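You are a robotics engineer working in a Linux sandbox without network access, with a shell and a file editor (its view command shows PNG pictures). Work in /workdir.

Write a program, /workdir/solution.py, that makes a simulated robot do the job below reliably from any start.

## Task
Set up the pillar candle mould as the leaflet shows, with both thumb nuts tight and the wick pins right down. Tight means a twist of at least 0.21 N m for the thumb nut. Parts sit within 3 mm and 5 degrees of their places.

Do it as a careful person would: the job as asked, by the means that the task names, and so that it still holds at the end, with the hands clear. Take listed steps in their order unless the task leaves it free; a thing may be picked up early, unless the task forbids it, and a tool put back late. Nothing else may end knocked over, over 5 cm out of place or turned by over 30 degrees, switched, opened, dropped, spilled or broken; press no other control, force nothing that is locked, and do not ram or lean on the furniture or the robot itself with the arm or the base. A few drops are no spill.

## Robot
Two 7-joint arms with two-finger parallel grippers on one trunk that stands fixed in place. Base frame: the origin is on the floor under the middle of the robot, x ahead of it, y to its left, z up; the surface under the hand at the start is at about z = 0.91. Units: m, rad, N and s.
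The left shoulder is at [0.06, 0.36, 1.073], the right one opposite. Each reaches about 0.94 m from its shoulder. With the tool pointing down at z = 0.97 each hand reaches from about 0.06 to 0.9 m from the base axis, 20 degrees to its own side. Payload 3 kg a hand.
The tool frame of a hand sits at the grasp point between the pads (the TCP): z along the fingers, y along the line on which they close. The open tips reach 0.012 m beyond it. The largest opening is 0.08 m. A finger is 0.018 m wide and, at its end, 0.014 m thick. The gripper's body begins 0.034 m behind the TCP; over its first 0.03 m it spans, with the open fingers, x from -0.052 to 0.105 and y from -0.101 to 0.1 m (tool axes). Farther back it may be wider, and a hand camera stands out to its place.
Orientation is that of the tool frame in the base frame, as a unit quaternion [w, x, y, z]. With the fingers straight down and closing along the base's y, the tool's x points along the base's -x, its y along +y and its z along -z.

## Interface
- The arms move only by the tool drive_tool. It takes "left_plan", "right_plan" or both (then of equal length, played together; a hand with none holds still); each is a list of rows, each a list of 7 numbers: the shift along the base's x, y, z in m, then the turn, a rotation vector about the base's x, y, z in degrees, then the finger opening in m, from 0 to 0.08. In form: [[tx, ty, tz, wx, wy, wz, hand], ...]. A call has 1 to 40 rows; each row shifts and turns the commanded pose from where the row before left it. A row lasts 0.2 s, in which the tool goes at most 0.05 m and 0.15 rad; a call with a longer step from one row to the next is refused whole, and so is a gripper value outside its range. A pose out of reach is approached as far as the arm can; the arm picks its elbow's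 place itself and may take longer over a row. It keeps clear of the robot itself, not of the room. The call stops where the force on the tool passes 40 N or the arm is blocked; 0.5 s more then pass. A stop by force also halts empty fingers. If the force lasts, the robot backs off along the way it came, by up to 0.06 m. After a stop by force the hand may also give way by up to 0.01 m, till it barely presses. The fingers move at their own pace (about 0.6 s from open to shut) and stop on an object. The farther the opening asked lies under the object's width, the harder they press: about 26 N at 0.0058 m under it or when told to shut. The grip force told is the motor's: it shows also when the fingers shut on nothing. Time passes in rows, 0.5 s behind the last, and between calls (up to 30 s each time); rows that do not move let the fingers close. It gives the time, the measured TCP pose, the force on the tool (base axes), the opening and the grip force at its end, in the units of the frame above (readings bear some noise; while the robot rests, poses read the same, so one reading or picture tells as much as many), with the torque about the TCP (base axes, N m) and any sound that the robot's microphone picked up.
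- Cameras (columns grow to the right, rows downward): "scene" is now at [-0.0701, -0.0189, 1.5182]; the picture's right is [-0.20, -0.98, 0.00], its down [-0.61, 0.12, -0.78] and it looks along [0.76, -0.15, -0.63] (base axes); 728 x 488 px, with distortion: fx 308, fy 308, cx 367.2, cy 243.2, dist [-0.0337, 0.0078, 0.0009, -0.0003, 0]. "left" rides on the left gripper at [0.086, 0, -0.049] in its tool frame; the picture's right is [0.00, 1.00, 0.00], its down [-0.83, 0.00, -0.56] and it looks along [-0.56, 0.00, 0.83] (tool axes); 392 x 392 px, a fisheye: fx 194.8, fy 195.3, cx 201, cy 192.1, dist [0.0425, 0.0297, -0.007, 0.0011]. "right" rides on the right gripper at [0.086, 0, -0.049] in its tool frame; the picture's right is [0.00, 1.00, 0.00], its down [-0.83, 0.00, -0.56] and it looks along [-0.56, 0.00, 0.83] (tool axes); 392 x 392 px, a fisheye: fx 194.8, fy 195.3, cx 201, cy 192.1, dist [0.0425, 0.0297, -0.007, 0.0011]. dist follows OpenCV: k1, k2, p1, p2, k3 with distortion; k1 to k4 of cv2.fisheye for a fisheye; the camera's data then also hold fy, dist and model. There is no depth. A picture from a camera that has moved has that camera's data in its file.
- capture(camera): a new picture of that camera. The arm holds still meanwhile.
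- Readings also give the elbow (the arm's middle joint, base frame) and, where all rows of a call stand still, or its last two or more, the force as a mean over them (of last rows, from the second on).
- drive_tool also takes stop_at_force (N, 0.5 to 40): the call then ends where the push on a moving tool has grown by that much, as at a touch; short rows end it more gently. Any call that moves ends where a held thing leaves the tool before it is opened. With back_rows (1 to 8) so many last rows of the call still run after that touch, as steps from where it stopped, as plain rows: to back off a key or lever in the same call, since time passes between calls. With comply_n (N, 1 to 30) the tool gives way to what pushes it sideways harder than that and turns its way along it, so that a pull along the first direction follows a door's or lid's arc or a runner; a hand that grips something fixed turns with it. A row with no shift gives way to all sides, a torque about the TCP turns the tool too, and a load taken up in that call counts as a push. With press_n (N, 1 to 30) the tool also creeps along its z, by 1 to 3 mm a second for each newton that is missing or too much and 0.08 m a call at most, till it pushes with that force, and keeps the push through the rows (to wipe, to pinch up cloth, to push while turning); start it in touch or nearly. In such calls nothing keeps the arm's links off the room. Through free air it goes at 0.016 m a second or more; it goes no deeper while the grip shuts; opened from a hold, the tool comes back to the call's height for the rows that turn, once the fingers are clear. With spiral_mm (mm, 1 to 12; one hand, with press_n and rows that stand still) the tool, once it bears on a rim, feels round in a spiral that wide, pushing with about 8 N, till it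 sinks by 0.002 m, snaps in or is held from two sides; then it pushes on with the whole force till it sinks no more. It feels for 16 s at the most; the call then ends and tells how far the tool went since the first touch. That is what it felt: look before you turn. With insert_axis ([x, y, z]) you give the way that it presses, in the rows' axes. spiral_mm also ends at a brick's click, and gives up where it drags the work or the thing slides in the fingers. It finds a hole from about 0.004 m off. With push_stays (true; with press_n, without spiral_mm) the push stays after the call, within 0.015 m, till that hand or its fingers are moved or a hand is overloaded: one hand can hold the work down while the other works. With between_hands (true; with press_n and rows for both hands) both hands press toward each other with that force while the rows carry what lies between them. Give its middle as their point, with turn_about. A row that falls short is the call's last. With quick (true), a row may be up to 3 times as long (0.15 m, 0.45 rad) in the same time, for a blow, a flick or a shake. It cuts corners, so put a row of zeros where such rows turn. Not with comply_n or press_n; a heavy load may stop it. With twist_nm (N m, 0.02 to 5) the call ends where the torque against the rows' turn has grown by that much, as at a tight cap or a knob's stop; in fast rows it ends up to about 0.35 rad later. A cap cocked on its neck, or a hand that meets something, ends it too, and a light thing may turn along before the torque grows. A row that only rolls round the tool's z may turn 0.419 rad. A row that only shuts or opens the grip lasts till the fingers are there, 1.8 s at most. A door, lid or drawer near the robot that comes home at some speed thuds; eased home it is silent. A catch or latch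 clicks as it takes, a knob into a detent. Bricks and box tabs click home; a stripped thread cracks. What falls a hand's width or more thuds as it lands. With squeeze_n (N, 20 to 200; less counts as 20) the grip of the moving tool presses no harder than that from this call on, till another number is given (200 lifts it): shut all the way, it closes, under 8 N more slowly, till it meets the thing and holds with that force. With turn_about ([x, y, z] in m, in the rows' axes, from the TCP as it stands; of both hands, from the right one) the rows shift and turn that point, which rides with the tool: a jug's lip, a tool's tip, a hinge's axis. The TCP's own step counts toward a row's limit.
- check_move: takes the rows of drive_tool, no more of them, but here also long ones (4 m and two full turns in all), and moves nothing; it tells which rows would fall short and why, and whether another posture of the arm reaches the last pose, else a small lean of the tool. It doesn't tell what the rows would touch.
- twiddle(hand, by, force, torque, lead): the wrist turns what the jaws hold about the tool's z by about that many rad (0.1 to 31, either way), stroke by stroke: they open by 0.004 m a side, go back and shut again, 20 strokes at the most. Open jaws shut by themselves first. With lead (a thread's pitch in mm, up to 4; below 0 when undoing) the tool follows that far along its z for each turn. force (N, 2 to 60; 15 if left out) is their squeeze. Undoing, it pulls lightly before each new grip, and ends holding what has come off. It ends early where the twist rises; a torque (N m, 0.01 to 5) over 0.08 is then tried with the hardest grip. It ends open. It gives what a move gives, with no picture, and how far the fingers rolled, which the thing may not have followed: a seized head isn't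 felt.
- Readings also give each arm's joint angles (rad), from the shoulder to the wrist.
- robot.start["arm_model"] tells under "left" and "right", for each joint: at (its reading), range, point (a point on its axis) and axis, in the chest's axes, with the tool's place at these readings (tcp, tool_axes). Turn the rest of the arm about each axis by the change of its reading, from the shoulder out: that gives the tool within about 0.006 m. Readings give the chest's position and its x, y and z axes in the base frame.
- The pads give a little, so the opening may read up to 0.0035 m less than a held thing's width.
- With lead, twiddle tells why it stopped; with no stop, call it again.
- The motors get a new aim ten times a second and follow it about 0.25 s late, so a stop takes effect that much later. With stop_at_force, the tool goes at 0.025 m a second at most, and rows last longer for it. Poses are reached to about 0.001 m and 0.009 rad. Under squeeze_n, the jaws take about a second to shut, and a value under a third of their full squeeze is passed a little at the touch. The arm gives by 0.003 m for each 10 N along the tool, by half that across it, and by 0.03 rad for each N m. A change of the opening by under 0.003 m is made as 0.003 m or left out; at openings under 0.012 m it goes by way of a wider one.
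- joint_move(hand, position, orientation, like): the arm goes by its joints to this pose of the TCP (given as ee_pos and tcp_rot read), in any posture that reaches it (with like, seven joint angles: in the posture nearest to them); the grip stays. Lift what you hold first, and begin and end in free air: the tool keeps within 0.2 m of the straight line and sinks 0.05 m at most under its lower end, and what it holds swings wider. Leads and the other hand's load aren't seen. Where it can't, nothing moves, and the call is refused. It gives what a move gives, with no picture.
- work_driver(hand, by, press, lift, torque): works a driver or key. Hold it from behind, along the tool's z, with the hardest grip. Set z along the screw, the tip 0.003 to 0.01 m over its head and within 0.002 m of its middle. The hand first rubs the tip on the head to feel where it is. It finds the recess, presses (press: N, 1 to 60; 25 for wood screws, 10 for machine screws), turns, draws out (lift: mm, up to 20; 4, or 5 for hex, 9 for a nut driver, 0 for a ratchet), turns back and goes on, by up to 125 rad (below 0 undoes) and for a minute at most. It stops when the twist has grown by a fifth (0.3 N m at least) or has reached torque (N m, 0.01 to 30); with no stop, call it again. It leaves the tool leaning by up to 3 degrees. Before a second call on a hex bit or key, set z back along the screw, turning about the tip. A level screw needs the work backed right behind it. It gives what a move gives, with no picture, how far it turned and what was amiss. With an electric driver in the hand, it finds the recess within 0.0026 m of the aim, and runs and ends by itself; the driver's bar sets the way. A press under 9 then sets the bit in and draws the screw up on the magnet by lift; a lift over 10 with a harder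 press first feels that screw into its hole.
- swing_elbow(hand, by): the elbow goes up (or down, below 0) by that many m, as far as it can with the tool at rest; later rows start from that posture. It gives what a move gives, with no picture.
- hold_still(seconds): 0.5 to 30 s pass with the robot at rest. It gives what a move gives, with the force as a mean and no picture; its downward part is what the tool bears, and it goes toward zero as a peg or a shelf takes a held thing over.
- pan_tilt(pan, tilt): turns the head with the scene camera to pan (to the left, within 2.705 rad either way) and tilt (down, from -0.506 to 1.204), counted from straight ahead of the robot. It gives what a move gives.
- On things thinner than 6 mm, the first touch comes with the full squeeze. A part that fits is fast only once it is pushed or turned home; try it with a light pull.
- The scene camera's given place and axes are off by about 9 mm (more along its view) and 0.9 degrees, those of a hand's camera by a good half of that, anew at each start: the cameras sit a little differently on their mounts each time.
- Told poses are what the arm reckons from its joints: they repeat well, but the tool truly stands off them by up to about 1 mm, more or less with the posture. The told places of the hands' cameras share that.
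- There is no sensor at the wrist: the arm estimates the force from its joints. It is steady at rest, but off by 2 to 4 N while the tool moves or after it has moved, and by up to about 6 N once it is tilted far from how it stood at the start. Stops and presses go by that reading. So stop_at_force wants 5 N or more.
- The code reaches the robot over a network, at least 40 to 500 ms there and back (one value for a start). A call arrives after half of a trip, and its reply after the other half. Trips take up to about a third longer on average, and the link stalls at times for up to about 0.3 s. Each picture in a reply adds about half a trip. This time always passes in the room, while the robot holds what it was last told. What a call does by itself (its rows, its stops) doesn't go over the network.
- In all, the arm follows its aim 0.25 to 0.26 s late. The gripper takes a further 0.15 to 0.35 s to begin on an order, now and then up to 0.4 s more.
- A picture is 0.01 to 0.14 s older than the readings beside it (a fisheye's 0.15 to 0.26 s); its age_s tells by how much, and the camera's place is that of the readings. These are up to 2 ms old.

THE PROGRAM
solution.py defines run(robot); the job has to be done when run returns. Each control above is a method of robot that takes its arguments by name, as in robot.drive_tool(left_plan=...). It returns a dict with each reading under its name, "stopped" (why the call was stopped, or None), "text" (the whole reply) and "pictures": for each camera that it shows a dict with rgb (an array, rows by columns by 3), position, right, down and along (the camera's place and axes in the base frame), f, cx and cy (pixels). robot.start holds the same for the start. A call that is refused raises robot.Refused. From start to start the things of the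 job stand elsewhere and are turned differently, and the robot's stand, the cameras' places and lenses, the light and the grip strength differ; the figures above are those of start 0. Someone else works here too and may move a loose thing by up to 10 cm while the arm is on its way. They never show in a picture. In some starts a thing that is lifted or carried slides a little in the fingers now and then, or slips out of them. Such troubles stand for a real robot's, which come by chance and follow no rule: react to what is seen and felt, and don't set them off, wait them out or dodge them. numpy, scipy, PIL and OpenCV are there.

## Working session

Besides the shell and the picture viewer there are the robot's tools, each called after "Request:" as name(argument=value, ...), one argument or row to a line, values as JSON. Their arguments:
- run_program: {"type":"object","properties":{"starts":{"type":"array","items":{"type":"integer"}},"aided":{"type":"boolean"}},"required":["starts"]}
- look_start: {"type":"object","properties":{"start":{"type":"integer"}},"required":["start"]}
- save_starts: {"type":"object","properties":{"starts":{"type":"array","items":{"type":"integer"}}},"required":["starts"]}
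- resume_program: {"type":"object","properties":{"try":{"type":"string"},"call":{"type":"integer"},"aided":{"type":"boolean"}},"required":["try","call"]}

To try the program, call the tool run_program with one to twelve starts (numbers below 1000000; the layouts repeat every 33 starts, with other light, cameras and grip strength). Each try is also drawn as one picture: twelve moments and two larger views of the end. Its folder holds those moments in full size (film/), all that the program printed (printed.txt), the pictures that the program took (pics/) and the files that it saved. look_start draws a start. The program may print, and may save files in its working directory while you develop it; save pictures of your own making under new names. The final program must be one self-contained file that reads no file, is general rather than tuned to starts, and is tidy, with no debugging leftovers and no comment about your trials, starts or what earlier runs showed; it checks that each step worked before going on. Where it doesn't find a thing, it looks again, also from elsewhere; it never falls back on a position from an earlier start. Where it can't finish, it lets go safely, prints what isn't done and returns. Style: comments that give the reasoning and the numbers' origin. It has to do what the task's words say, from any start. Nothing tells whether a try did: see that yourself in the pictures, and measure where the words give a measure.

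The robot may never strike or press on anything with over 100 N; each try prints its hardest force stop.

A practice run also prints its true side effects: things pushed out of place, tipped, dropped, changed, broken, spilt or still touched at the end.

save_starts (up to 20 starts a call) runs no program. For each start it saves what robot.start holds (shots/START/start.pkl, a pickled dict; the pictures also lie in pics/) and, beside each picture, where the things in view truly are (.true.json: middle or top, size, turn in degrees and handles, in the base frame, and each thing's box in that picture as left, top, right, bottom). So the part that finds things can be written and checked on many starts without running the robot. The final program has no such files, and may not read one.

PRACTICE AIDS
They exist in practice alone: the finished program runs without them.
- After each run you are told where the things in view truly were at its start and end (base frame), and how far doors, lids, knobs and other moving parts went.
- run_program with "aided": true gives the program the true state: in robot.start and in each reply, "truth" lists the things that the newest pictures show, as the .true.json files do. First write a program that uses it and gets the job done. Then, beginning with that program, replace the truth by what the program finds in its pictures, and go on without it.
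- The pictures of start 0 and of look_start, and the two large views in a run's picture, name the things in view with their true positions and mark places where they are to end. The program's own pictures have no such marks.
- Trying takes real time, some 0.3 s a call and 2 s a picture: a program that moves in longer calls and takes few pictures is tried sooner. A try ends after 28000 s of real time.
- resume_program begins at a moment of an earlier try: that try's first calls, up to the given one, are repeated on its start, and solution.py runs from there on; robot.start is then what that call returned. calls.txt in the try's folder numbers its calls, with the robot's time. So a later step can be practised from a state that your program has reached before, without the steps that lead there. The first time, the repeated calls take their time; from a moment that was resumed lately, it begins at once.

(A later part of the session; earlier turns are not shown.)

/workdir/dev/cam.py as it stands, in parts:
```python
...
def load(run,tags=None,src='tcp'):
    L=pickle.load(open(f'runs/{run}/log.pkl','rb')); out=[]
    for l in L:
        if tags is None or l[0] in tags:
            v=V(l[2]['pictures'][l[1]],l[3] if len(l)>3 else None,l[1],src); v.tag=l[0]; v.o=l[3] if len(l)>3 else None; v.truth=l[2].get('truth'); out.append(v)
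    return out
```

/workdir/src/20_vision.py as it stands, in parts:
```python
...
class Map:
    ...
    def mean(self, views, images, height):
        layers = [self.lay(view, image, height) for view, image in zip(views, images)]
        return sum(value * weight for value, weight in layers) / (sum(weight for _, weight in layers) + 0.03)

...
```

```bash
cd /workdir && cat dev/wrap.py dev/p1.py dev/p2.py dev/e1.py dev/replay.py dev/calls.py dev/mont.py
```

```text
# ---- practice wrapper (not part of the final program) ----
import pickle, time, traceback
_run = run
class _Rec:
    def __init__(s, robot): s.r = robot; s.start = robot.start; s.Refused = robot.Refused; s.log = [('start', {}, robot.start)]; s.t = 0; s.truth = robot.start.get('truth', [])
    def __getattr__(s, name):
        def call(**kw):
            o = getattr(s.r, name)(**kw); s.log.append((name, kw, o)); s.t = o.get('t', s.t)
            if name == 'capture': s.truth = o.get('truth', [])
            if o.get('stopped') or 'out of reach' in o.get('text', ''): note('stop', str(o.get('stopped'))[:60], 'REACH' if 'out of reach' in o['text'] else '')
            return o
        return call
_REC = None; _NOTES = []
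def note(*a):
    _NOTES.append(f'{_REC.t:6.1f} #{len(_REC.log)-1} ' + ' '.join(np.array2string(x, precision=4, suppress_small=True, separator=',').replace(' ', '') if isinstance(x, np.ndarray) else f'{x:.4g}' if isinstance(x, float) else str(x) for x in a))
def run(robot):
    global _REC
    _REC = _Rec(robot)
    try: _run(_REC)
    except Exception: note(traceback.format_exc()); print(traceback.format_exc()[-600:])
    finally:
        if type(robot).__name__ != 'Fake':
            pickle.dump(_REC.log, open('log.pkl', 'wb')); open('notes.txt', 'w').write('\n'.join(_NOTES) + '\n')
import sys; A=sys.argv[1:]; sys.argv=sys.argv[:1]
exec(open('dev/e1.py').read()); exec(open('src/50_plan.py').read())
import json,os
def layout(n):
    if os.path.exists(f'dev/scene_{n}.pkl') and n!=9: return [Thing(*a) for a in pickle.load(open(f'dev/scene_{n}.pkl','rb'))]
    T={}
    for f in glob.glob(f'shots/{n}/pics/*.true.json'):
        for t in json.load(open(f))['things']: T[(t['name'],tuple(t['centre']))]=t
    S=[]
    for t in T.values():
        nm=t['name']; p=(*t['centre'][:2],TABLE); R=turn(Z,t['yaw'])
        if 'cone' in nm: S.append(Thing('cone',SIZES[('red','yellow','blue').index(nm.split()[0])],p))
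        elif 'tube' in nm: S.append(Thing('tube',nm.split()[0],p))
        elif 'wick' in nm: S.append(Thing('pin',None,(*p[:2],0.916)))
        elif 'leaf' in nm: R=turn(Z,t['yaw']+90); S.append(Thing('leaflet',None,p-0.097*R[:,0],R@turn(Y,29)))
        else: S.append(Thing(nm.split()[-1],None,p,R if 'nut' not in nm else np.eye(3)))
    if not any(t.kind=='leaflet' for t in S): S.append(Thing('leaflet',None,(0.855,-0.2,TABLE),turn(Y,29)))
    return S
for n in map(int,A):
    S=layout(n); t0=time.time(); get=lambda k,s=None:[t for t in S if t.kind==k and t.size==s]; plate=get('plate')[0]; out=[]
    jobs=[(get(k,s)[0],(POCKET_AT[s],0,z)) for k,z in(('cone',CONE_SEAT),('tube',TUBE_SEAT)) for s in SIZES if get(k,s)]+[(get('bar')[0],(0,0,BAR_SEAT))]+[(t,(x,0,NUT_SEAT)) for t,x in zip(get('nut'),STUD_AT)]+[(t,(POCKET_AT[s],0,PIN_SEAT)) for t,s in zip(get('pin'),SIZES)]
    for part,seat in jobs:
        balls=np.vstack([t.cloud() for t in S if t is not part]); goal=part.moved(plate.world(seat),plate.R); g=GRIPS[part.kind]; res=None
        h0=heading(part.R[:,0]) if part.kind=='bar' else heading(get('holder')[0].R[:,0])+90 if part.kind=='pin' else None
        h1=heading(plate.R[:,0]) if part.kind=='bar' else None
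        for side in('right','left'):
            for lean in g.leans:
                a,pa=best_grasp(side,part,lean,opening_for(part,True),balls,0.06,h0)
                if a<TIGHT: continue
                b,pb=best_grasp(side,goal,lean,opening_for(part,False),balls,g.entry+0.02,h1)
                if res is None or min(a,b)>res[0]+0.002: res=(min(a,b),f'{side[0]}{lean}:{a*1000:.0f}/{b*1000:.0f}')
                if min(a,b)>0.005: break
            if res and res[0]>TIGHT: break
        if not res or res[0]<TIGHT:
            f=max((best_grasp('left',part,l,opening_for(part,True),balls,0.06,h0)[0]-1e-5*abs(l),l) for l in FERRY_LEANS)
            out.append(f'[{part.name} {res and res[1]} ferry {f[1]}:{f[0]*1000:.0f}]')
        else: out.append(res[1])
        part.p,part.R=goal.p,goal.R
    print(n,' '.join(out),f'{time.time()-t0:.0f}s',flush=True)
import sys; A=sys.argv[1:]; sys.argv=sys.argv[:1]
exec(open('dev/e1.py').read()); exec(open('src/50_plan.py').read()); exec(open('src/60_job.py').read())
import json,os
t=open('dev/p1.py').read(); exec(t[t.index('def layout'):t.index('for n in map')].replace(" and n!=9",""))
class R0: start=pickle.load(open('shots/0/start.pkl','rb'))
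class Dry(Job):
    def survey(s):
        S=layout(s.n)
        if not any(t.kind=='holder' for t in S): S.append(Thing('holder',None,np.mean([t.p for t in S if t.kind=='pin'],0)-0.006*Z,turn(Z,90)))
        for t in S:
            m=next((x for x in s.order+[s.plate,s.holder] if x.kind==t.kind and x.size==t.size and x not in s.scene),None)
            if m: m.p,m.R=t.p,t.R
            if m or t.kind=='leaflet': s.scene.append(m or t)
        for p in s.pins: p.R=s.holder.R@turn(Z,90)
        s.grid.top=((s.grid.xy[...,0]>0.47)&(s.grid.xy[...,1]<0.2)).astype(np.uint8); s.out=[]
        s.miss=[p.name for p in s.order if p not in s.scene]
    def take(s,part,g): s.arms[g.side].held=part; s.g=g
    def set_down(s,arm,place=None,yaw=None):
        p=arm.held; s.out.append(f'[{p.name} {s.g.side[0]}{s.g.pose[4]:.0f} {s.g.room*1000:.0f} a{s.g.along} {p.p[:2].round(2)}->{place.p[:2].round(2)}]'); p.p,p.R=place.p,place.R; arm.held=None
    def insert(s,part,yaw):
        g=s.seated(part); part.p,part.R=g.p,g.R; s.stack.append(part); s.hand.held=None
        if part.kind!='pin' and (s.g.room<0.005 or s.g.pose[4] not in(0,10)): s.out.append(f'{part.kind}{s.g.pose[4]:.0f}:{s.g.room*1000:.0f}')
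    def clamp(s):
        for n in s.nuts:
            s.install(n); yaws=middle_yaw("right",n.p)+np.arange(148,-152,-8.); b=s.balls([n,s.bar,s.plate])
            f=sum(clearance("right",grasp_pose(n,y,0),HAND_BODY+finger_boxes(0.04),b)>0.002 for y in yaws)
            if f<len(yaws): s.out.append(f'sweep{f*8}')
for n in map(int,A):
    j=Dry(R0); j.n=n; t0=time.time()
    try: j.work(); res=''
    except GiveUp as e: res='GIVEUP '+str(e)
    print(n,j.miss or '',' '.join(j.out),res,f'{time.time()-t0:.0f}s',flush=True)
exec(open('dev/replay.py').read())
src=''.join(open(f).read() for f in sorted(glob.glob('src/[1-4]*.py')))
exec(src)
NOTES=[]
def note(*a): NOTES.append(' '.join(np.array2string(x,precision=4,separator=',').replace(' ','') if isinstance(x,np.ndarray) else f'{x:.2f}' if isinstance(x,float) else str(x) for x in a))
def err(th,T):
    key={'cone':th.colour,'tube':str(th.size),'pin':'wick'}.get(th.kind,th.kind)
    c=[t for t in T if key in t['name']]
    if not c: return None,np.zeros(2),0
    t=min(c,key=lambda t:np.linalg.norm(t['centre'][:2]-th.p[:2]))
    p=th.p if th.kind!='leaflet' else th.p+0.097*turn(Z,heading(th.R[:,0]))@X
    e=(p[:2]-t['centre'][:2])*1000
    return t,e,(wrap(heading(th.R[:,0])-t['yaw']) if th.kind=='plate' else wrap(2*(heading(th.R[:,0])-t['yaw']+90*(th.kind=='leaflet')))/2 if not th.solids[0].round else 0)
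def draw(v,raw,things,scene,reach=2,S=3):
    im=cv2.resize((raw*(0.6+0.4*v.clear[...,None])).astype(np.uint8),None,fx=S,fy=S,interpolation=cv2.INTER_CUBIC)
    m=match_edges(v,things,scene,reach)
    if m:
        for q,o,f in zip(v.project(m[1]),m[3],m[4]):
            cv2.circle(im,tuple(((q+0.5)*S-0.5).round().astype(int)),1,(0,255,0) if f and abs(o)<1.2 else (255,0,255),-1)
    return im
VIEWS=[]
_vi=View.__init__
def vi(s,picture,*a,**k): _vi(s,picture,*a,**k); s.raw=picture['rgb']; VIEWS.append(s)
View.__init__=vi
if __name__=='__main__' and len(sys.argv)>1:
  for r in sys.argv[1:]:
    NOTES.clear(); VIEWS.clear(); F=Fake(r); t0=time.time(); b=Bench(F); res='ok'
    try: b.survey()
    except (GiveUp,End) as e: res=str(e)
    T=truths(F.log); E={}
    for t in b.scene: E.setdefault(t.kind,[]).append(err(t,T)[1:])
    print(r[5:],res,f'{time.time()-t0:.0f}s',' '.join(f"{k}:{max(np.linalg.norm(e) for e,_ in v):.1f}"+(f"/{v[0][1]:.1f}" if v[0][1] else '') for k,v in E.items()))
    print('      ',' | '.join(n.replace('identify ','') for n in NOTES if 'mounts' not in n and 'cone' not in n and not n.startswith('pin')),'pins',[n.split()[1] for n in NOTES if n.startswith('pin')])
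    pickle.dump([(t.kind,t.size,t.p,t.R) for t in b.scene],open(f'dev/scene_{int(r.split("start")[1])%33}.pkl','wb'))
import sys,pickle,glob,time,numpy as np
sys.path.insert(0,'dev')
from mont import mont
np.set_printoptions(precision=4,suppress=True,linewidth=200)
class End(BaseException): pass
class Fake:
    replay=True
    class Refused(Exception): pass
    def __init__(s,r,stop=None): s.log=pickle.load(open(r+'/log.pkl','rb')); s.start=s.log[0][2]; s.i=0; s.stop=stop
    def __getattr__(s,name):
        def call(**kw):
            s.i+=1
            if s.i>=len(s.log) or s.log[s.i][0]!=name or (s.stop and s.i>s.stop): raise End(f'diverged/ended at {s.i} {name}')
            return s.log[s.i][2]
        return call
def truths(log):
    T={}
    for _,_,o in log:
        for t in o.get('truth',[]): T[(t['name'],tuple(t['centre']))]=t
    return list(T.values())
import pickle,numpy as np,sys,glob
def show(r,a,b,key=None):
    L=pickle.load(open(glob.glob(f'runs/{r}')[0]+'/log.pkl','rb'))
    for i in range(a,min(b,len(L))):
        n,k,o=L[i]
        if n=='capture':
            if key: print(i,'cap',[(t['centre'],t['yaw'],t.get('tilt')) for t in o.get('truth',[]) if key in t['name']])
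            continue
        s='left' if 'left_plan' in k else 'right'; r=np.array(k.get(s+'_plan',[[0]*7]))
        x=[l[:170] for l in o['text'].split('\n') if 'reach' in l or l.startswith('stopped') or 'sound' in l]
        print(i,o['t'],s[0],len(r),r.sum(0)[:3].round(3),r.sum(0)[5].round(),r[-1,6].round(3),[f'{a[:4]}{b}' for a,b in k.items() if 'plan' not in a],o[s+'_ee_pos'],o[s+'_width'],o[s+'_grasp_force'],o[s+'_force'],*x)
if __name__=='__main__': show(sys.argv[1],int(sys.argv[2]),int(sys.argv[3]),*sys.argv[4:])
import sys,pickle,numpy as np,cv2
def mont(ims,cols=3,scale=1.0,out='view/m.png',labels=None):
    ims=[cv2.resize(np.ascontiguousarray(i),None,fx=scale,fy=scale,interpolation=cv2.INTER_CUBIC) for i in ims]
    h=max(i.shape[0] for i in ims); w=max(i.shape[1] for i in ims)
    rows=(len(ims)+cols-1)//cols
    W=np.zeros((rows*h,cols*w,3),np.uint8)
    for k,i in enumerate(ims):
        if i.ndim==2: i=np.dstack([i]*3)
        i=i.copy()
        if labels: cv2.putText(i,str(labels[k]),(4,14),cv2.FONT_HERSHEY_SIMPLEX,0.5,(255,0,255),1)
        W[(k//cols)*h:(k//cols)*h+i.shape[0],(k%cols)*w:(k%cols)*w+i.shape[1]]=i
    cv2.imwrite(out,W[...,::-1])
```

View /workdir/start0/pics/000_scene.png

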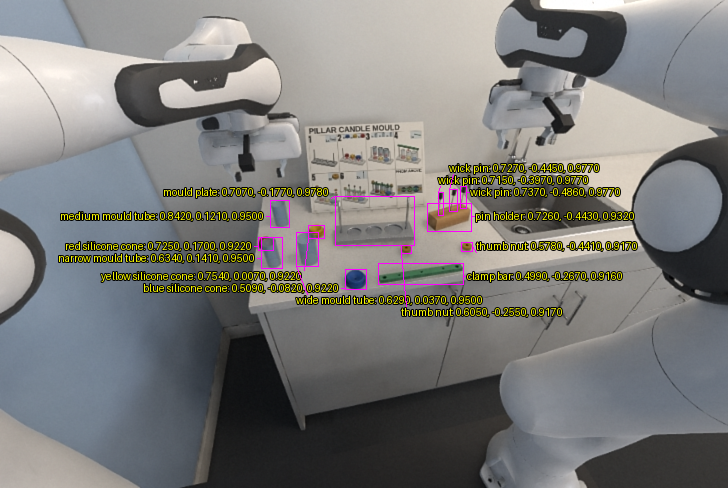

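```bash
cd /workdir && grep -l twiddle runs/*/calls.txt; grep -h twiddle dev/ex*.py | head; for r in $(grep -l twiddle runs/*/calls.txt); do d=$(dirname $r); echo == $d; head -c 2500 $d/printed.txt; done | head -120
```

```text
runs/015_start11/calls.txt
runs/016_start11/calls.txt
runs/017_start11/calls.txt
runs/018_start11/calls.txt
runs/019_start11/calls.txt
runs/024_start18/calls.txt
        o=robot.twiddle(hand='right',by=1.0,force=30,torque=tq,lead=1.25); print('twiddle',tq,o['stopped'],o.get('fingers rolled'),o.get('strokes'),truth())
    o=A.robot.twiddle(hand=A.h,**kw); A.read(o); A.show('twiddle'); print('   ',[k for k in o if not k.startswith(('left','right','chest','head'))],o['right joints allow a turn about the tool\'s z of'] if 'right joints allow a turn about the tool\'s z of' in o else None); A.sync(); A.w=min(0.08,A.width); print('   yaw',A.a)
    o=A.robot.twiddle(hand=A.h,**kw); A.read(o); A.show('twiddle'); print('   ',{k:o[k] for k in o if not k.startswith(('left','right','chest','head','text','truth','pict'))}); A.sync(); A.w=min(0.08,A.width); print('   yaw',A.a); return o
    o=A.robot.twiddle(hand=A.h,**kw); A.read(o); A.sync(); A.w=min(0.08,A.width)
== runs/015_start11
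grip nut0 yaw 14 clear 0.015 [0.5953, -0.2254, 0.9238] F [2.0, 1.7, 1.2] T [-0.17, 0.32, 0.17] w 0.0294 17.7 t 407.9 []
   TRUTH thumb nut [0.595, -0.226, 1.103] 97.0 0 [1.096, 1.111]
   TRUTH thumb nut [0.636, -0.471, 0.917] -1.0 0 [0.91, 0.925]
nut 1.0664:0.0 1.0654:0.1 1.0638:0.1 1.0623:-0.4 1.0611:-0.1 1.0594:-0.9 1.0579:0.1 1.0562:-0.1 1.0546:-0.4 1.0529:-0.6 1.0519:0.0 1.0503:0.4 1.0491:1.1 1.0491:4.4 1.0491:5.9
   TRUTH thumb nut [0.685, -0.298, 1.043] 83.0 0 [1.035, 1.05]
   TRUTH thumb nut [0.636, -0.471, 0.917] -1.0 0 [0.91, 0.925]
twiddle [0.6848, -0.2981, 1.0483] F [0.6, 1.7, 0.0] T [-0.19, 0.15, -0.21] w 0.0455 0.1 t 471.9 ['fingers rolled: 6.301', 'strokes: 4']
    ['stopped', 'text', 't', 'fingers rolled', 'strokes', 'truth', 'pictures'] None
   yaw [-0.68753835 -0.00137504 -0.22917456]
   TRUTH thumb nut [0.685, -0.298, 1.041] 81.0 0 [1.034, 1.049]
   TRUTH thumb nut [0.636, -0.471, 0.917] -1.0 0 [0.91, 0.925]
twiddle [0.6849, -0.2983, 1.0447] F [2.5, 1.5, 1.0] T [-0.35, 0.17, 0.13] w 0.046 0.0 t 541.9 ['fingers rolled: 17.279', 'strokes: 7']
    ['stopped', 'text', 't', 'fingers rolled', 'strokes', 'truth', 'pictures'] None
   yaw [-91.13176675  -0.49259645  -0.6434534 ]
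   TRUTH thumb nut [0.685, -0.298, 1.038] 168.0 0 [1.031, 1.046]
   TRUTH thumb nut [0.636, -0.471, 0.917] -1.0 0 [0.91, 0.925]
== runs/016_start11
twiddle [0.6846, -0.2979, 1.0417] F [1.2, -0.4, 0.6] T [0.03, -0.03, 0.11] w 0.0447 0.0 t 612.1 ['fingers rolled: 15.708', 'strokes: 6']
    {'stopped': None, 't': 612.1, 'fingers rolled': 15.708, 'strokes': 6}
   yaw [-91.45726451  -0.33029236  -0.48204074]
   TRUTH thumb nut [0.685, -0.298, 1.035] -16.0 0 [1.027, 1.042]
   TRUTH thumb nut [0.636, -0.471, 0.917] -1.0 0 [0.91, 0.925]
   TRUTH mould plate [0.685, -0.192, 0.978] -90.0 0 [0.91, 1.046]
twiddle [0.683, -0.2986, 1.0426] F [1.8, 0.3, 1.4] T [-0.15, 0.17, 0.19] w 0.0447 0.1 t 663.5 ['fingers rolled: 4.59', 'strokes: 5', 'stopped: the twist at the wrist rose to the torque asked for']
    {'stopped': 'the twist at the wrist rose to the torque asked for', 't': 663.5, 'fingers rolled': 4.59, 'strokes': 5}
   yaw [-3.89874879  0.22524716 -0.12237278]
   TRUTH thumb nut [0.683, -0.299, 1.035] -79.0 0 [1.027, 1.042]
   TRUTH thumb nut [0.636, -0.471, 0.917] -1.0 0 [0.91, 0.925]
   TRUTH mould plate [0.684, -0.193, 0.978] -90.0 0 [0.91, 1.046]
twiddle [0.6833, -0.2987, 1.0427] F [0.8, 0.3, -0.1] T [0.03, 0.07, 0.01] w 0.045 0.0 t 678.1 ['fingers rolled: 0.017', 'strokes: 2', 'stopped: the twist at the wrist rose to the torque asked for']
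    {'stopped': 'the twist at the wrist rose to the torque asked for', 't': 678.1, 'fingers rolled': 0.017, 'strokes': 2}
   yaw [-12.62958282   0.2403799    0.08868218]
   TRUTH thumb nut [0.683, -0.299, 1.035] -82.0 0 [1.027, 1.042]
   TRUTH thumb nut [0.636, -0.471, 0.917] -1.0 0 [0.91, 0.925]
   TRUTH mould plate [0.684, -0.193, 0.978] -90.0 0 [0.91, 1.046]
grip [0.6833, -0.2987, 1.0427] F [0.9, 0.3, 0.1] T [-0.01, 0.1, 0.02] w 0.0286 43.4 t 681.9 []
turn -13.6 -13.2 [0.6833, -0.2987, 1.0427] F [1.3, -0.3, -0.1] T [0.08, 0.1, 0.2] w 0.0286 43.0 t 683.3 []
turn -14.6 -14.2 [0.6833, -0.2987, 1.0427] F [0.8, -0.3, 0.1] T [-0.02, 0.17, 0.32] w 0.0286 42.7 t 684.8 []
turn -15.6 -15.2 [0.6833, -0.2987, 1.0427] F [1.3, -0.8, 0.7] T [0.08, 0.04, 0.33] w 0.0286 43.4 t 686.3 []
turn -16.6 -16.2 [0.6833, -0.2987, 1.0427] F [1.4, -0.2, 0.1] T [0.21, 0.05, 0.33] w 0.0286 42.5 t 687.7 []
turn -17.6 -17.1 [0.6833, -0.2987, 1.0427] F [1.6, -0.6, 0.2] T [0.0, 0.23, 0.38] w 0.0286 42.6 t 689.2 []
turn -18.6 -18.1 [0.6833, -0.2987, 1.0427] F [1.8, 0.1, 0.4] T [0.22, 0.34, 0.34] w 0.0286 42.9 t 690.7 []
turn -19.6 -19.3 [0.6833, -0.2987, 1.0426] F [2.3, 0.4, 1.0] T [0.24, 0.25, 0.24] w 0.0286 42.9 t 692.1 []
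turn -20.6 -20.0 [0.6833, -0.2987, 1.0426] F [2.4, 0.3, 1.0] T [0.36, 0.28, 0.23== runs/017_start11
tw {'by': 6.4, 'force': 15, 'lead': 1.25} [ 0.6847 -0.2985  1.0436] 6.405 4 None t 586.2 yaw 82 [('mould p', [0.685, -0.192, 0.978], -90.0, 0), ('clamp b', [0.686, -0.192, 1.022], 90.0, 0), ('thumb n', [0.685, -0.298, 1.037], 158.0, 0), ('thumb n', [0.636, -0.471, 0.917], -1.0, 0)]
grip thumb nut1 yaw 39 clear 0.011 [0.6362, -0.4707, 0.9235] F [2.4, 1.0, -1.6] T [-0.07, 0.22, 0.06] w 0.0291 18.0 t 601.7 []
   TRUTH thumb nut [0.685, -0.298, 1.037] 158.0 0 [1.029, 1.044]
   TRUTH thumb nut [0.636, -0.471, 1.104] -2.0 0 [1.096, 1.111]
contact [0.6853, -0.086, 1.0487] F [2.2, 0.2, 2.0] T [-0.04, 0.32, 0.12] w 0.0289 17.0 t 616.8 ["stopped in row 7 (right hand): the force on the tool changed by as much as was asked; the commanded pose now lies on the row's line, as far along as the tool got"]
tw {'by': 31, 'force': 15, 'lead': 1.25} [ 0.6846 -0.0861  1.0464] 17.104 6 None t 682.4 yaw -81 [('mould p', [0.685, -0.192, 0.978], -90.0, 0), ('clamp b', [0.686, -0.192, 1.022], 90.0, 0), ('thumb n', [0.685, -0.298, 1.037], 158.0, 0), ('thumb n', [0.685, -0.086, 1.04], 55.0, 0)]
tw {'by': 31, 'force': 15, 'lead': 1.25} [ 0.6846 -0.0862  1.0434] 15.708 6 None t 747.6 yaw -81 [('mould p', [0.685, -0.192, 0.978], -90.0, 0), ('clamp b', [0.686, -0.192, 1.022], 90.0, 0), ('thumb n', [0.685, -0.298, 1.037], 158.0, 0), ('thumb n', [0.685, -0.086, 1.036], -126.0, 0)]
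tw {'by': 31, 'force': 15, 'lead': 1.25} [ 0.6855 -0.0851  1.0445] 8.552 7 None t 815.6 yaw 92 [('mould p', [0.685, -0.192, 0.978], -90.0, 0), ('clamp b', [0.686, -0.191, 1.022], 90.0, 0), ('thumb n', [0.685, -0.298, 1.037], 158.0, 0), ('thumb n', [0.686, -0.086, 1.035], -151.0, 0)]
tw {'by': 31, 'force': 15, 'lead': 1.25} [ 0.6858 -0.085   1.0445] 0.506 4 it turns too hard, or the strokes slip, at about 0.69 N m t 847.2 yaw 66 [('mould p', [0.685, -0.192, 0.978], -90.0, 0), ('clamp b', [0.686, -0.191, 1.022], 90.0, 0), ('thumb n', [0.685, -0.298, 1.037], 158.0, 0), ('thumb n', [0.686, -0.086, 1.035], -151.0, 0)]
tw {'by': 12, 'force': 15, 'lead': 1.25} [ 0.6839 -0.298   1.0422] 4.398 6 it turns too hard, or the strokes slip, at about 0.35 N m t 902.5 yaw -11 [('mould p', [0.684, -0.192, 0.978], -91.0, 0), ('clamp b', [0.685, -0.192, 1.022], 89.0, 0), ('thumb n', [0.683, -0.298, 1.036], -116.0, 0), ('thumb n', [0.686, -0.086, 1.035], -150.0, 0)]
tw {'by': 3, 'force': 15, 'lead': 1.25, 'torque': 0.3} [ 0.6835 -0.298   1.0422] 1.117 3 the twist at the wrist rose to the torque asked for t 928.5 yaw 31 [('mould p', [0== runs/018_start11
stroke [0.6853, -0.2978, 1.0429] F [1.0, 0.4, 0.0] T [-0.12, 0.12, -0.08] w 0.0395 0.1 t 565.3 []
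    [('mould p', [0.685, -0.192, 0.978], -90.0, 0), ('clamp b', [0.686, -0.192, 1.022], 90.0, 0), ('thumb n', [0.685, -0.298, 1.037], -122.0, 0), ('thumb n', [0.636, -0.471, 0.917], -1.0, 0)]
grip thumb nut1 yaw 39 clear 0.011 [0.636, -0.471, 0.924] F [1.3, 0.0, -0.6] T [-0.01, 0.11, -0.02] w 0.0291 17.9 t 585.0 []
   TRUTH thumb nut [0.685, -0.298, 1.037] -122.0 0 [1.03, 1.045]
   TRUTH thumb nut [0.637, -0.472, 1.105] -2.0 0 [1.098, 1.113]
contact [0.6852, -0.0862, 1.0494] F [2.5, 2.3, -2.6] T [-0.03, 0.21, 0.33] w 0.0291 17.4 t 600.3 ["stopped in row 7 (right hand): the force on the tool changed by as much as was asked; the commanded pose now lies on the row's line, as far along as the tool got"]
stroke [0.6859, -0.0869, 1.0495] F [1.7, 0.9, -0.9] T [-0.09, 0.11, 0.09] w 0.0398 0.0 t 607.4 []
    [('mould p', [0.685, -0.192, 0.978], -90.0, 0), ('clamp b', [0.686, -0.192, 1.022], 90.0, 0), ('thumb n', [0.685, -0.298, 1.037], -122.0, 0), ('thumb n', [0.685, -0.086, 1.042], -124.0, 0)]
stroke [0.686, -0.0868, 1.0483] F [2.8, 2.0, -0.2] T [-0.35, 0.21, 0.02] w 0.0395 0.1 t 616.5 []
stroke [0.6858, -0.0875, 1.0471] F [1.8, 2.3, 0.4] T [-0.26, 0.06, -0.17] w 0.0406 0.1 t 624.4 []
stroke [0.6857, -0.087, 1.0467] F [1.7, -1.5, 0.4] T [0.02, 0.23, -0.04] w 0.0398 0.0 t 632.5 []
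stroke [0.6855, -0.0869, 1.0446] F [1.3, 0.2, 0.6] T [0.08, 0.17, 0.15] w 0.0395 0.0 t 640.1 []
stroke [0.6856, -0.0873, 1.044] F [1.3, 1.4, 1.5] T [-0.05, 0.18, 0.08] w 0.0406 0.1 t 648.0 []
    [('mould p', [0.685, -0.193, 0.978], -90.0, 0), ('clamp b', [0.686, -0.193, 1.022], 90.0, 0), ('thumb n', [0.685, -0.299, 1.037], -122.0, 0), ('thumb n', [0.685, -0.087, 1.037], -134.0, 0)]
curve -0.03/0.2 -0.03/0.3 -0.09/0.2 0.01/0.1 -0.14/0.2 -0.03/0.2 0.11/-0.0 0.17/0.1 0.04/0.1 -0.04/0.0 -0.02/0.0 -0.03/0.2 -0.04/0.1 -0.06/0.1 -0.03/0.2 -0.10/0.2 -0.04/0.2 -0.18/0.0 -0.05/0.1 0.15/0.2
    [('mould p', [0.686, -0.193, 0.978], -90.0, 0), ('clamp b', [0.686, -0.193, 1.022], 90.0, 0), ('thumb n', [0.685, -0.299, 1.037], -122.0, 0), ('thumb n', [0.686, -0.087, 1.036], -54.0, 0)]
open [0.6857, -0.0867, 1.0438] F [2.1, 1.8, 0.5] T [-0.48, 0.3, 0.11] w 0.0395 0.1 t 688.5 []
curve -0.07/0.2 -0.08/-0.1 0.11/0.1 0.03/0.1 0.09/0.1 0.08/0.3 -0.05/0.2 0.02/0.1 0.15/-0.1 0.00/0.0 0.07/0.3 0.12/-0.1 -0.04/0.1 0.05/0.2 0.01/0.1 0.01/0.3 0.10/0.5 0.25/0.8 0.16/0.5 0.13/0.5
    [('mould p', [0.685, -0.193, 0.978], == runs/019_start11
grip [0.7472, -0.3771, 1.0291] F [1.8, 0.4, -0.2] T [0.05, 0.07, 0.02] w 0.0135 18.5 t 559.0 []
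   TRUTH wick pin [0.746, -0.378, 0.977] -14.0 1 [0.916, 1.037]
   TRUTH wick pin [0.735, -0.426, 0.977] -14.0 2 [0.916, 1.037]
   TRUTH wick pin [0.725, -0.467, 0.977] -14.0 2 [0.916, 1.037]
up [0.7474, -0.3779, 1.0912] F [2.3, 0.7, -0.7] T [-0.21, 0.22, -0.11] w 0.0135 18.1 t 561.7 []
{'name': 'wick pin', 'centre': [0.685, -0.193, 1.112], 'size': [0.014, 0.014, 0.121], 'yaw': 0.0, 'tilt': 0, 'foot_top_z': [1.051, 1.173]} [ 0.6851 -0.1924  1.1648]
tip off [-0.00021731 -0.00130385  0.        ]
in [0.6861, -0.1915, 1.1258] F [3.3, 0.7, 1.1] T [-0.13, 0.17, 0.08] w 0.0135 18.2 t 574.6 []
   TRUTH wick pin [0.686, -0.192, 1.074] 0.0 0 [1.013, 1.134]
   TRUTH wick pin [0.735, -0.426, 0.977] -14.0 2 [0.916, 1.037]
   TRUTH wick pin [0.725, -0.467, 0.977] -14.0 2 [0.916, 1.037]
in2 [0.6861, -0.193, 1.055] F [1.3, 0.8, 1.1] T [-0.12, 0.04, 0.03] w 0.0135 17.7 t 579.6 []
   TRUTH wick pin [0.686, -0.193, 1.003] 0.0 0 [0.942, 1.063]
   TRUTH wick pin [0.735, -0.426, 0.977] -14.0 2 [0.916, 1.037]
   TRUTH wick pin [0.725, -0.467, 0.977] -14.0 2 [0.916, 1.037]
pin 1.0532:2.3 1.0512:2.1 1.0493:2.5 1.0473:1.7 1.0453:0.8 1.0431:0.7 1.0410:0.5 1.0404:3.5 1.0404:6.4 1.0404:9.8 1.0404:13.2 1.0404:16.6
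   TRUTH wick pin [0.686, -0.193, 0.988] 0.0 0 [0.927, 1.048]
   TRUTH wick pin [0.735, -0.426, 0.977] -14.0 2 [0.916, 1.037]
   TRUTH wick pin [0.725, -0.467, 0.977] -14.0 2 [0.916, 1.037]
   TRUTH wick pin [0.686, -0.193, 0.987] 0.0 0 [0.927, 1.048]
   TRUTH wick pin [0.735, -0.426, 0.977] -14.0 2 [0.916, 1.037]
   TRUTH wick pin [0.725, -0.467, 0.977] -14.0 2 [0.916, 1.037]
grip [0.7352, -0.4254, 1.0298] F [1.2, 1.2, 0.0] T [-0.15, 0.13, 0.01] w 0.0135 17.1 t 613.3 []
   TRUTH wick pin [0.686, -0.193, 0.987] 0.0 0 [0.927, 1.048]
   TRUTH wick pin [0.735, -0.425, 0.977] -14.0 1 [0.916, 1.037]
   TRUTH wick pin [0.726, -0.47, 0.977] -14.0 3 [0.916, 1.038]
up [0.7354, -0.4276, 1.09] F [2.6, 0.0, 0.6] T [0.03, 0.36, -0.06] w 0.0135 17.7 t 616.2 []
{'name': 'wick pin', 'centre': [0.685, -0.256, 1.112], 'size': [0.014, 0.014, 0.121], 'yaw': 0.0, 'tilt': 0, 'foot_top_z': [1.051, 1.172]} [ 0.6856 -0.256   1.1648]
tip off [-0.00130385  0.          0.        ]
in [0.6869, -0.2571, 1.1253] F [0.8, 0.7, 1.4] T [-0.22, -0.02, 0.16] w 0.0135 17.5 t 630.4 []
   TRUTH wick pin [0.686, -0.193, 0.987] 0.0 0 [0.927, 1.048]
   TRUTH wick pin [0.686, -0.257, 1.072] 0.0 0 [1.012, 1.133]
   TRUTH wick== runs/024_start18
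start ([-89.0, 31.0], [([0.728, -0.175], -93.0)])
open 2 0.08:S10/0.04 0.12:-38/-0.09 0.16:-39/0.00 0.2:-39/0.01
open 8 0.08:S19/0.01 0.12:-116/0.10 0.16:-116/-0.15 0.2:-116/-0.07
open 22 0.08:S42/-0.07 0.12:-213/0.01 0.16:-213/-0.05 0.2:-213/-0.01
sq 20 2 0.2:S1/0.05 0.25:S3/-0.05 0.3:S7/0.04 0.35:S35/0.06 0.4:S7/0.11 0.5:-38/0.20 ([-93.0, 31.0], [([0.728, -0.175], -93.0)])
sq 20 6 0.2:S7/0.03 0.25:S8/0.10 0.3:S14/-0.13 0.35:-46/0.20 0.4:-46/0.20 0.5:-46/0.23 ([-95.0, 31.0], [([0.728, -0.175], -93.0)])
sq 200 2 0.2:S7/-0.19 0.25:S8/-0.19 0.3:S8/-0.23 0.35:S8/-0.17 0.4:S10/-0.10 0.5:-39/0.12 ([-105.0, 31.0], [([0.728, -0.176], -93.0)])
sq 200 6 0.2:S0/-0.08 0.25:S6/-0.29 0.3:S19/0.02 0.35:S20/0.10 0.4:S19/-0.07 0.5:-46/0.11 ([-105.0, 31.0], [([0.727, -0.176], -92.0)])
ints allow a turn about the tool's z of: [5.411, -0.524]
chest position: [-0.0001, 0.0001, 1.073]
chest axes: [[1.0, 0.0, 0.0], [0.0, 1.0, -0.0001], [0.0, 0.0001, 1.0]]
head pan, tilt: [-0.106, 0.646]
```

```bash
cd /workdir && python3 - <<'E'
import glob,re,collections
D=collections.defaultdict(list)
for f in sorted(glob.glob('runs/02[23]_*/notes.txt')):
    for l in open(f):
        m=re.search(r'PLACED (.*) \[(.*)\] (\S+) (\S+)',l)
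        if m: D[m[1]].append(f"{float(m[3]):.2f}/{m[4]}")
for k,v in D.items(): print(k,' '.join(v))
E
cat dev/ex12.py; cat runs/024*/printed.txt | head -60
```

```text
narrow cone 0.78/50 0.78/49 0.80/46 0.87/46 0.80/44 0.82/45 0.86/49 0.86/44 0.79/48 0.78/49 0.80/50 0.78/50 0.80/46 0.88/50
medium cone 0.76/54 0.78/55 0.82/50 0.76/50 0.82/51 0.79/53 0.77/52 0.80/55 0.77/52 0.85/53 0.82/50 0.82/49 0.81/52
wide cone 0.78/55 0.80/54 0.90/52 0.86/51 0.84/51 0.84/50 0.81/57 0.81/52 0.80/55 0.81/54 0.83/52 0.83/53 0.80/54
narrow tube 0.95/128 1.00/117 0.99/121 1.00/120 0.95/115 0.98/125 0.98/118 0.98/125 0.98/128 0.97/118 0.85/120 0.90/125
medium tube 0.82/126 0.69/128 0.81/129 0.69/125 0.65/130 0.92/126 0.81/130 0.70/132 0.73/128 0.59/128 0.69/131
wide tube 0.67/126 0.42/128 0.60/128 0.55/126 0.55/130 0.71/126 0.57/130 0.61/132 0.88/120 0.72/128 0.58/130
bar 0.91/117 0.87/119 0.91/117 0.90/117 0.88/119 0.90/115 0.91/175 0.87/119 0.87/119 0.97/106 0.91/119
nut 0.93/57 0.93/57 0.97/58 0.90/58 0.88/58 0.88/58 0.93/56 0.89/56 0.97/61 0.83/59 0.95/57 0.93/59 0.88/60 0.94/62 0.79/63 0.88/59 0.90/58 0.97/59 0.82/60
pin 0.95/37 1.00/38 1.00/37 0.79/38 0.95/39 1.00/40 0.89/38
import numpy as np
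from scipy.spatial.transform import Rotation as Rot
def run(robot):
    st={'o':robot.start}
    def yaw(o): return np.degrees(o['right_joint angles'][6])
    def d(rows,**k):
        y0=yaw(st['o']); o=robot.drive_tool(right_plan=[[0,0,0,0,0,a,w] for a,w in rows],**k); st['o']=o
        return o,yaw(o)-y0
    def truth():
        c=robot.capture(camera='right'); return [(t['yaw']) for t in c['truth'] if 'nut' in t['name']],[(t['centre'][:2],t['yaw']) for t in c['truth'] if 'plate' in t['name']]
    def back():
        a=yaw(st['o'])-home; n=int(abs(a)/20)+1; d([(a/n,0.04)]*n)
    home=yaw(robot.start)
    def test(step,n,tw,sq=None):
        if sq: d([(0,0)]*3,squeeze_n=sq)
        o,a=d([(-step,0 if sq else 0.04)]*n,twist_nm=tw); r=f"{tw}:{'S' if o['stopped'] else '-'}{a:.0f}/{o['right_wrist_torque'][2]:.2f}"
        if sq: d([(0,0.04)]*3)
        return r
    print('start',truth())
    for step,n in ((2,20),(8,15),(22,10)):
        out=[]
        for tw in (0.08,0.12,0.16,0.2): out.append(test(step,n,tw)); back()
        print('open',step,*out)
    for sq in (20,200):
        for step,n in ((2,20),(6,8)):
            out=[]
            for tw in (0.2,0.25,0.3,0.35,0.4,0.5): out.append(test(step,n,tw,sq)); back()
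            print('sq',sq,step,*out,truth())
    print(st['o']['text'][-200:])
    for step,n,tw in ((22,9,0.12),(22,9,0.16),(22,9,0.2),(8,25,0.16),(8,25,0.2)):
        d([(-20,0.04)]*7); d([(0,0)]*3,squeeze_n=200); d([(20,0)]*7); d([(0,0.04)]*3); t0=truth()
        r=test(step,n,tw,20); t1=truth(); back(); r2=test(2,30,0.3,200); t2=truth(); back(); r3=test(2,30,2,200); back()
        print('rundown',step,t0[0],r,t1[0],r2,t2[0],r3,truth())
    for tq in (0.25,0.3,0.4):
        o=robot.twiddle(hand='right',by=1.0,force=30,torque=tq,lead=1.25); print('twiddle',tq,o['stopped'],o.get('fingers rolled'),o.get('strokes'),truth())
start ([-89.0, 31.0], [([0.728, -0.175], -93.0)])
open 2 0.08:S10/0.04 0.12:-38/-0.09 0.16:-39/0.00 0.2:-39/0.01
open 8 0.08:S19/0.01 0.12:-116/0.10 0.16:-116/-0.15 0.2:-116/-0.07
open 22 0.08:S42/-0.07 0.12:-213/0.01 0.16:-213/-0.05 0.2:-213/-0.01
sq 20 2 0.2:S1/0.05 0.25:S3/-0.05 0.3:S7/0.04 0.35:S35/0.06 0.4:S7/0.11 0.5:-38/0.20 ([-93.0, 31.0], [([0.728, -0.175], -93.0)])
sq 20 6 0.2:S7/0.03 0.25:S8/0.10 0.3:S14/-0.13 0.35:-46/0.20 0.4:-46/0.20 0.5:-46/0.23 ([-95.0, 31.0], [([0.728, -0.175], -93.0)])
sq 200 2 0.2:S7/-0.19 0.25:S8/-0.19 0.3:S8/-0.23 0.35:S8/-0.17 0.4:S10/-0.10 0.5:-39/0.12 ([-105.0, 31.0], [([0.728, -0.176], -93.0)])
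sq 200 6 0.2:S0/-0.08 0.25:S6/-0.29 0.3:S19/0.02 0.35:S20/0.10 0.4:S19/-0.07 0.5:-46/0.11 ([-105.0, 31.0], [([0.727, -0.176], -92.0)])
ints allow a turn about the tool's z of: [5.411, -0.524]
chest position: [-0.0001, 0.0001, 1.073]
chest axes: [[1.0, 0.0, 0.0], [0.0, 1.0, -0.0001], [0.0, 0.0001, 1.0]]
head pan, tilt: [-0.106, 0.646]
rundown 22 [32.0, 32.0] 0.12:S41/0.11 [-11.0, 32.0] 0.3:S53/-0.19 [-54.0, 32.0] 2:-57/0.13 ([-97.0, 32.0], [([0.728, -0.176], -92.0)])
rundown 22 [31.0, 32.0] 0.16:S50/0.06 [-20.0, 32.0] 0.3:S12/-0.11 [-34.0, 32.0] 2:-57/0.20 ([-86.0, 32.0], [([0.728, -0.176], -92.0)])
rundown 22 [55.0, 32.0] 0.2:S60/0.03 [0.0, 32.0] 0.3:-57/0.16 [-58.0, 32.0] 2:-57/0.14 ([-105.0, 32.0], [([0.728, -0.176], -92.0)])
rundown 8 [32.0, 32.0] 0.16:S11/-0.18 [21.0, 32.0] 0.3:S14/0.01 [7.0, 32.0] 2:-57/0.23 ([-53.0, 32.0], [([0.728, -0.176], -92.0)])
rundown 8 [87.0, 32.0] 0.2:S35/0.13 [55.0, 32.0] 0.3:S40/0.03 [19.0, 32.0] 2:-58/-0.03 ([-32.0, 32.0], [([0.728, -0.176], -92.0)])
twiddle 0.25 the twist at the wrist rose to the torque asked for 0.628 2 ([-70.0, 32.0], [([0.728, -0.176], -92.0)])
twiddle 0.3 the twist at the wrist rose to the torque asked for 0.017 2 ([-86.0, 32.0], [([0.728, -0.176], -92.0)])
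twiddle 0.4 the twist at the wrist rose to the torque asked for 0.035 2 ([-103.0, 32.0], [([0.728, -0.176], -92.0)])
```

```bash
cd /workdir && python3 - <<'E'
import glob,re,pickle,numpy as np
for f in sorted(glob.glob('runs/02[23]_*/notes.txt')):
    L=pickle.load(open(f.replace('notes.txt','log.pkl'),'rb'))
    g=max(o.get('right_grasp_force',0) for _,_,o in L)
    rows=[l for l in open(f) if 'TIGHT' in l or 'not tight' in l]
    if not rows: continue
    print(f[5:16],'max grip',g,len(rows))
    for l in rows[:3]:
        c=np.array([[float(x) for x in w.split('/')] for w in l.split() if w.count('/')==2])
        tw=(c[:,0]+c[:,1])/2
        n=min(len(c),30)
        if f[15] in '38' or g<26: print('   tw',' '.join(f'{x:.0f}' for x in tw[:n])); print('    w',' '.join(f'{x:.0f}' for x in c[:n,2]))
        sm=np.convolve(tw,np.ones(2)/2,'valid')
        print('      n',len(c),'Tz mean %.0f p85 %.0f lag mean %.0f p85 %.0f  w pp %.0f'%(c[:,0].mean(),np.percentile(c[:,0],85),c[:,1].mean(),np.percentile(c[:,1],85),np.percentile(c[:,2],92)-np.percentile(c[:,2],8)))
E
```

```text
022_start9/ max grip 33.9 5Traceback (most recent call last):
  File "<stdin>", line 10, in <module>
IndexError: too many indices for array: array is 1-dimensional, but 2 were indexed
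```

```bash
cd /workdir && python3 - <<'E'
import glob,re,pickle,numpy as np
for f in sorted(glob.glob('runs/023_*/notes.txt')):
    L=pickle.load(open(f.replace('notes.txt','log.pkl'),'rb'))
    g=max(o.get('right_grasp_force',0) for _,_,o in L)
    g20=np.median([o['right_grasp_force'] for n,k,o in L if k.get('squeeze_n')==20 and 'right_plan' in k] or [0])
    rows=[l for l in open(f) if 'TIGHT' in l or 'not tight' in l]
    print(f[5:16],'max grip',g,'at 20:',g20,len(rows))
    for l in rows[:3]:
        c=np.array([[float(x) for x in w.split('/')] for w in l.split() if w.count('/')==2])
        if c.ndim<2: continue
        tw=(c[:,0]+c[:,1])/2
        n=min(len(c),36)
        if l is rows[0]: print('   tw',' '.join(f'{x:2.0f}' for x in tw[:n])); print('    w',' '.join(f'{x:2.0f}' for x in c[:n,2]))
        print('      n',len(c),'Tz mean %.0f p85 %.0f lag mean %.0f p85 %.0f  w pp %.0f'%(c[:,0].mean(),np.percentile(c[:,0],85),c[:,1].mean(),np.percentile(c[:,1],85),np.percentile(c[:,2],92)-np.percentile(c[:,2],8)))
E
```

```text
023_start13 max grip 37.9 at 20: 18.2 18
   tw 10  2 -1 31 28 24 32 33 24 20 18 11 -1 -10 21 35 18 20 12  4 -2 -9 27 18 11  9  2 -10 -10 12 34 18 22  4 -2 -8
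    w 14 12  8  8  8  8  8  8 12 14 14 14 12  8  8 10 14 14 14 14 10  8  8 12 14 14 14 12  8  8 10 14 14 14 14 10
      n 72 Tz mean 12 p85 32 lag mean 13 p85 27  w pp 6
      n 8 Tz mean 17 p85 29 lag mean 26 p85 42  w pp 6
      n 72 Tz mean 6 p85 23 lag mean 7 p85 24  w pp 6
023_start14 max grip 44.8 at 20: 16.8 10
   tw 13  6 12 10 -10 26 18 42 35 24 18 12  6 -1 10 24 27 20 12 10  7  0 38 46
    w 14 14 14 11  9  6  6  9 11 14 14 14 14 11  6  9 11 14 14 14 11  9  6 11
      n 24 Tz mean 13 p85 32 lag mean 21 p85 35  w pp 8
      n 72 Tz mean 4 p85 23 lag mean 14 p85 28  w pp 5
      n 72 Tz mean 6 p85 22 lag mean 15 p85 30  w pp 5
023_start15 max grip 42.5 at 20: 20.5 0
023_start16 max grip 34.7 at 20: 19.6 2
   tw 53 50 36 36  6 12 14 40
    w 10 11 14 14 11 10  6  6
      n 8 Tz mean 22 p85 40 lag mean 38 p85 50  w pp 8
      n 10 Tz mean 30 p85 44 lag mean 34 p85 54  w pp 7
023_start17 max grip 23.8 at 20: 18.1 0
023_start18 max grip 26.9 at 20: 18.0 3
   tw 12 22 22 24  6 15 10 -1  2 35 29 26 22 12 12  4 -6  6 28 28 24 14  2 11 -4 42 37 32 20 14  2  9  8 32 20 10
    w 10 10 10 13 15 15 14 11  6  6  6 11 13 15 15 13 10  6 10 13 14 15 14 13  8  6 11 13 15 15 13 10  6 10 13 14
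      n 72 Tz mean 16 p85 32 lag mean 18 p85 34  w pp 9
      n 72 Tz mean 13 p85 27 lag mean 9 p85 23  w pp 9
      n 72 Tz mean 13 p85 29 lag mean 3 p85 20  w pp 9
023_start19 max grip 17.3 at 20: 16.0 0
023_start20 max grip 21.8 at 20: 21.0 0
023_start21 max grip 23.5 at 20: 17.9 0
023_start22 max grip 43.4 at 20: 16.8 15
   tw 12  8 -2  2 -10 26 19 24  8 24 24 20 20 16  6  0 -2 -13  6 20 22  6  6  5  4 -6  4 24 14  4  7  7 -1 -12 32 28
    w 14 14 14 12  6  6  6  6  6  6  6  9 12 14 14 14 14  9  9  9 12 14 14 14 14  9  6  9 12 14 14 14 12  9  6  9
      n 72 Tz mean 10 p85 21 lag mean 13 p85 26  w pp 8
      n 72 Tz mean 16 p85 29 lag mean 20 p85 34  w pp 8
      n 12 Tz mean 26 p85 41 lag mean 22 p85 37  w pp 6
023_start23 max grip 26.6 at 20: 18.0 0
023_start24 max grip 22.2 at 20: 22.2 0
```

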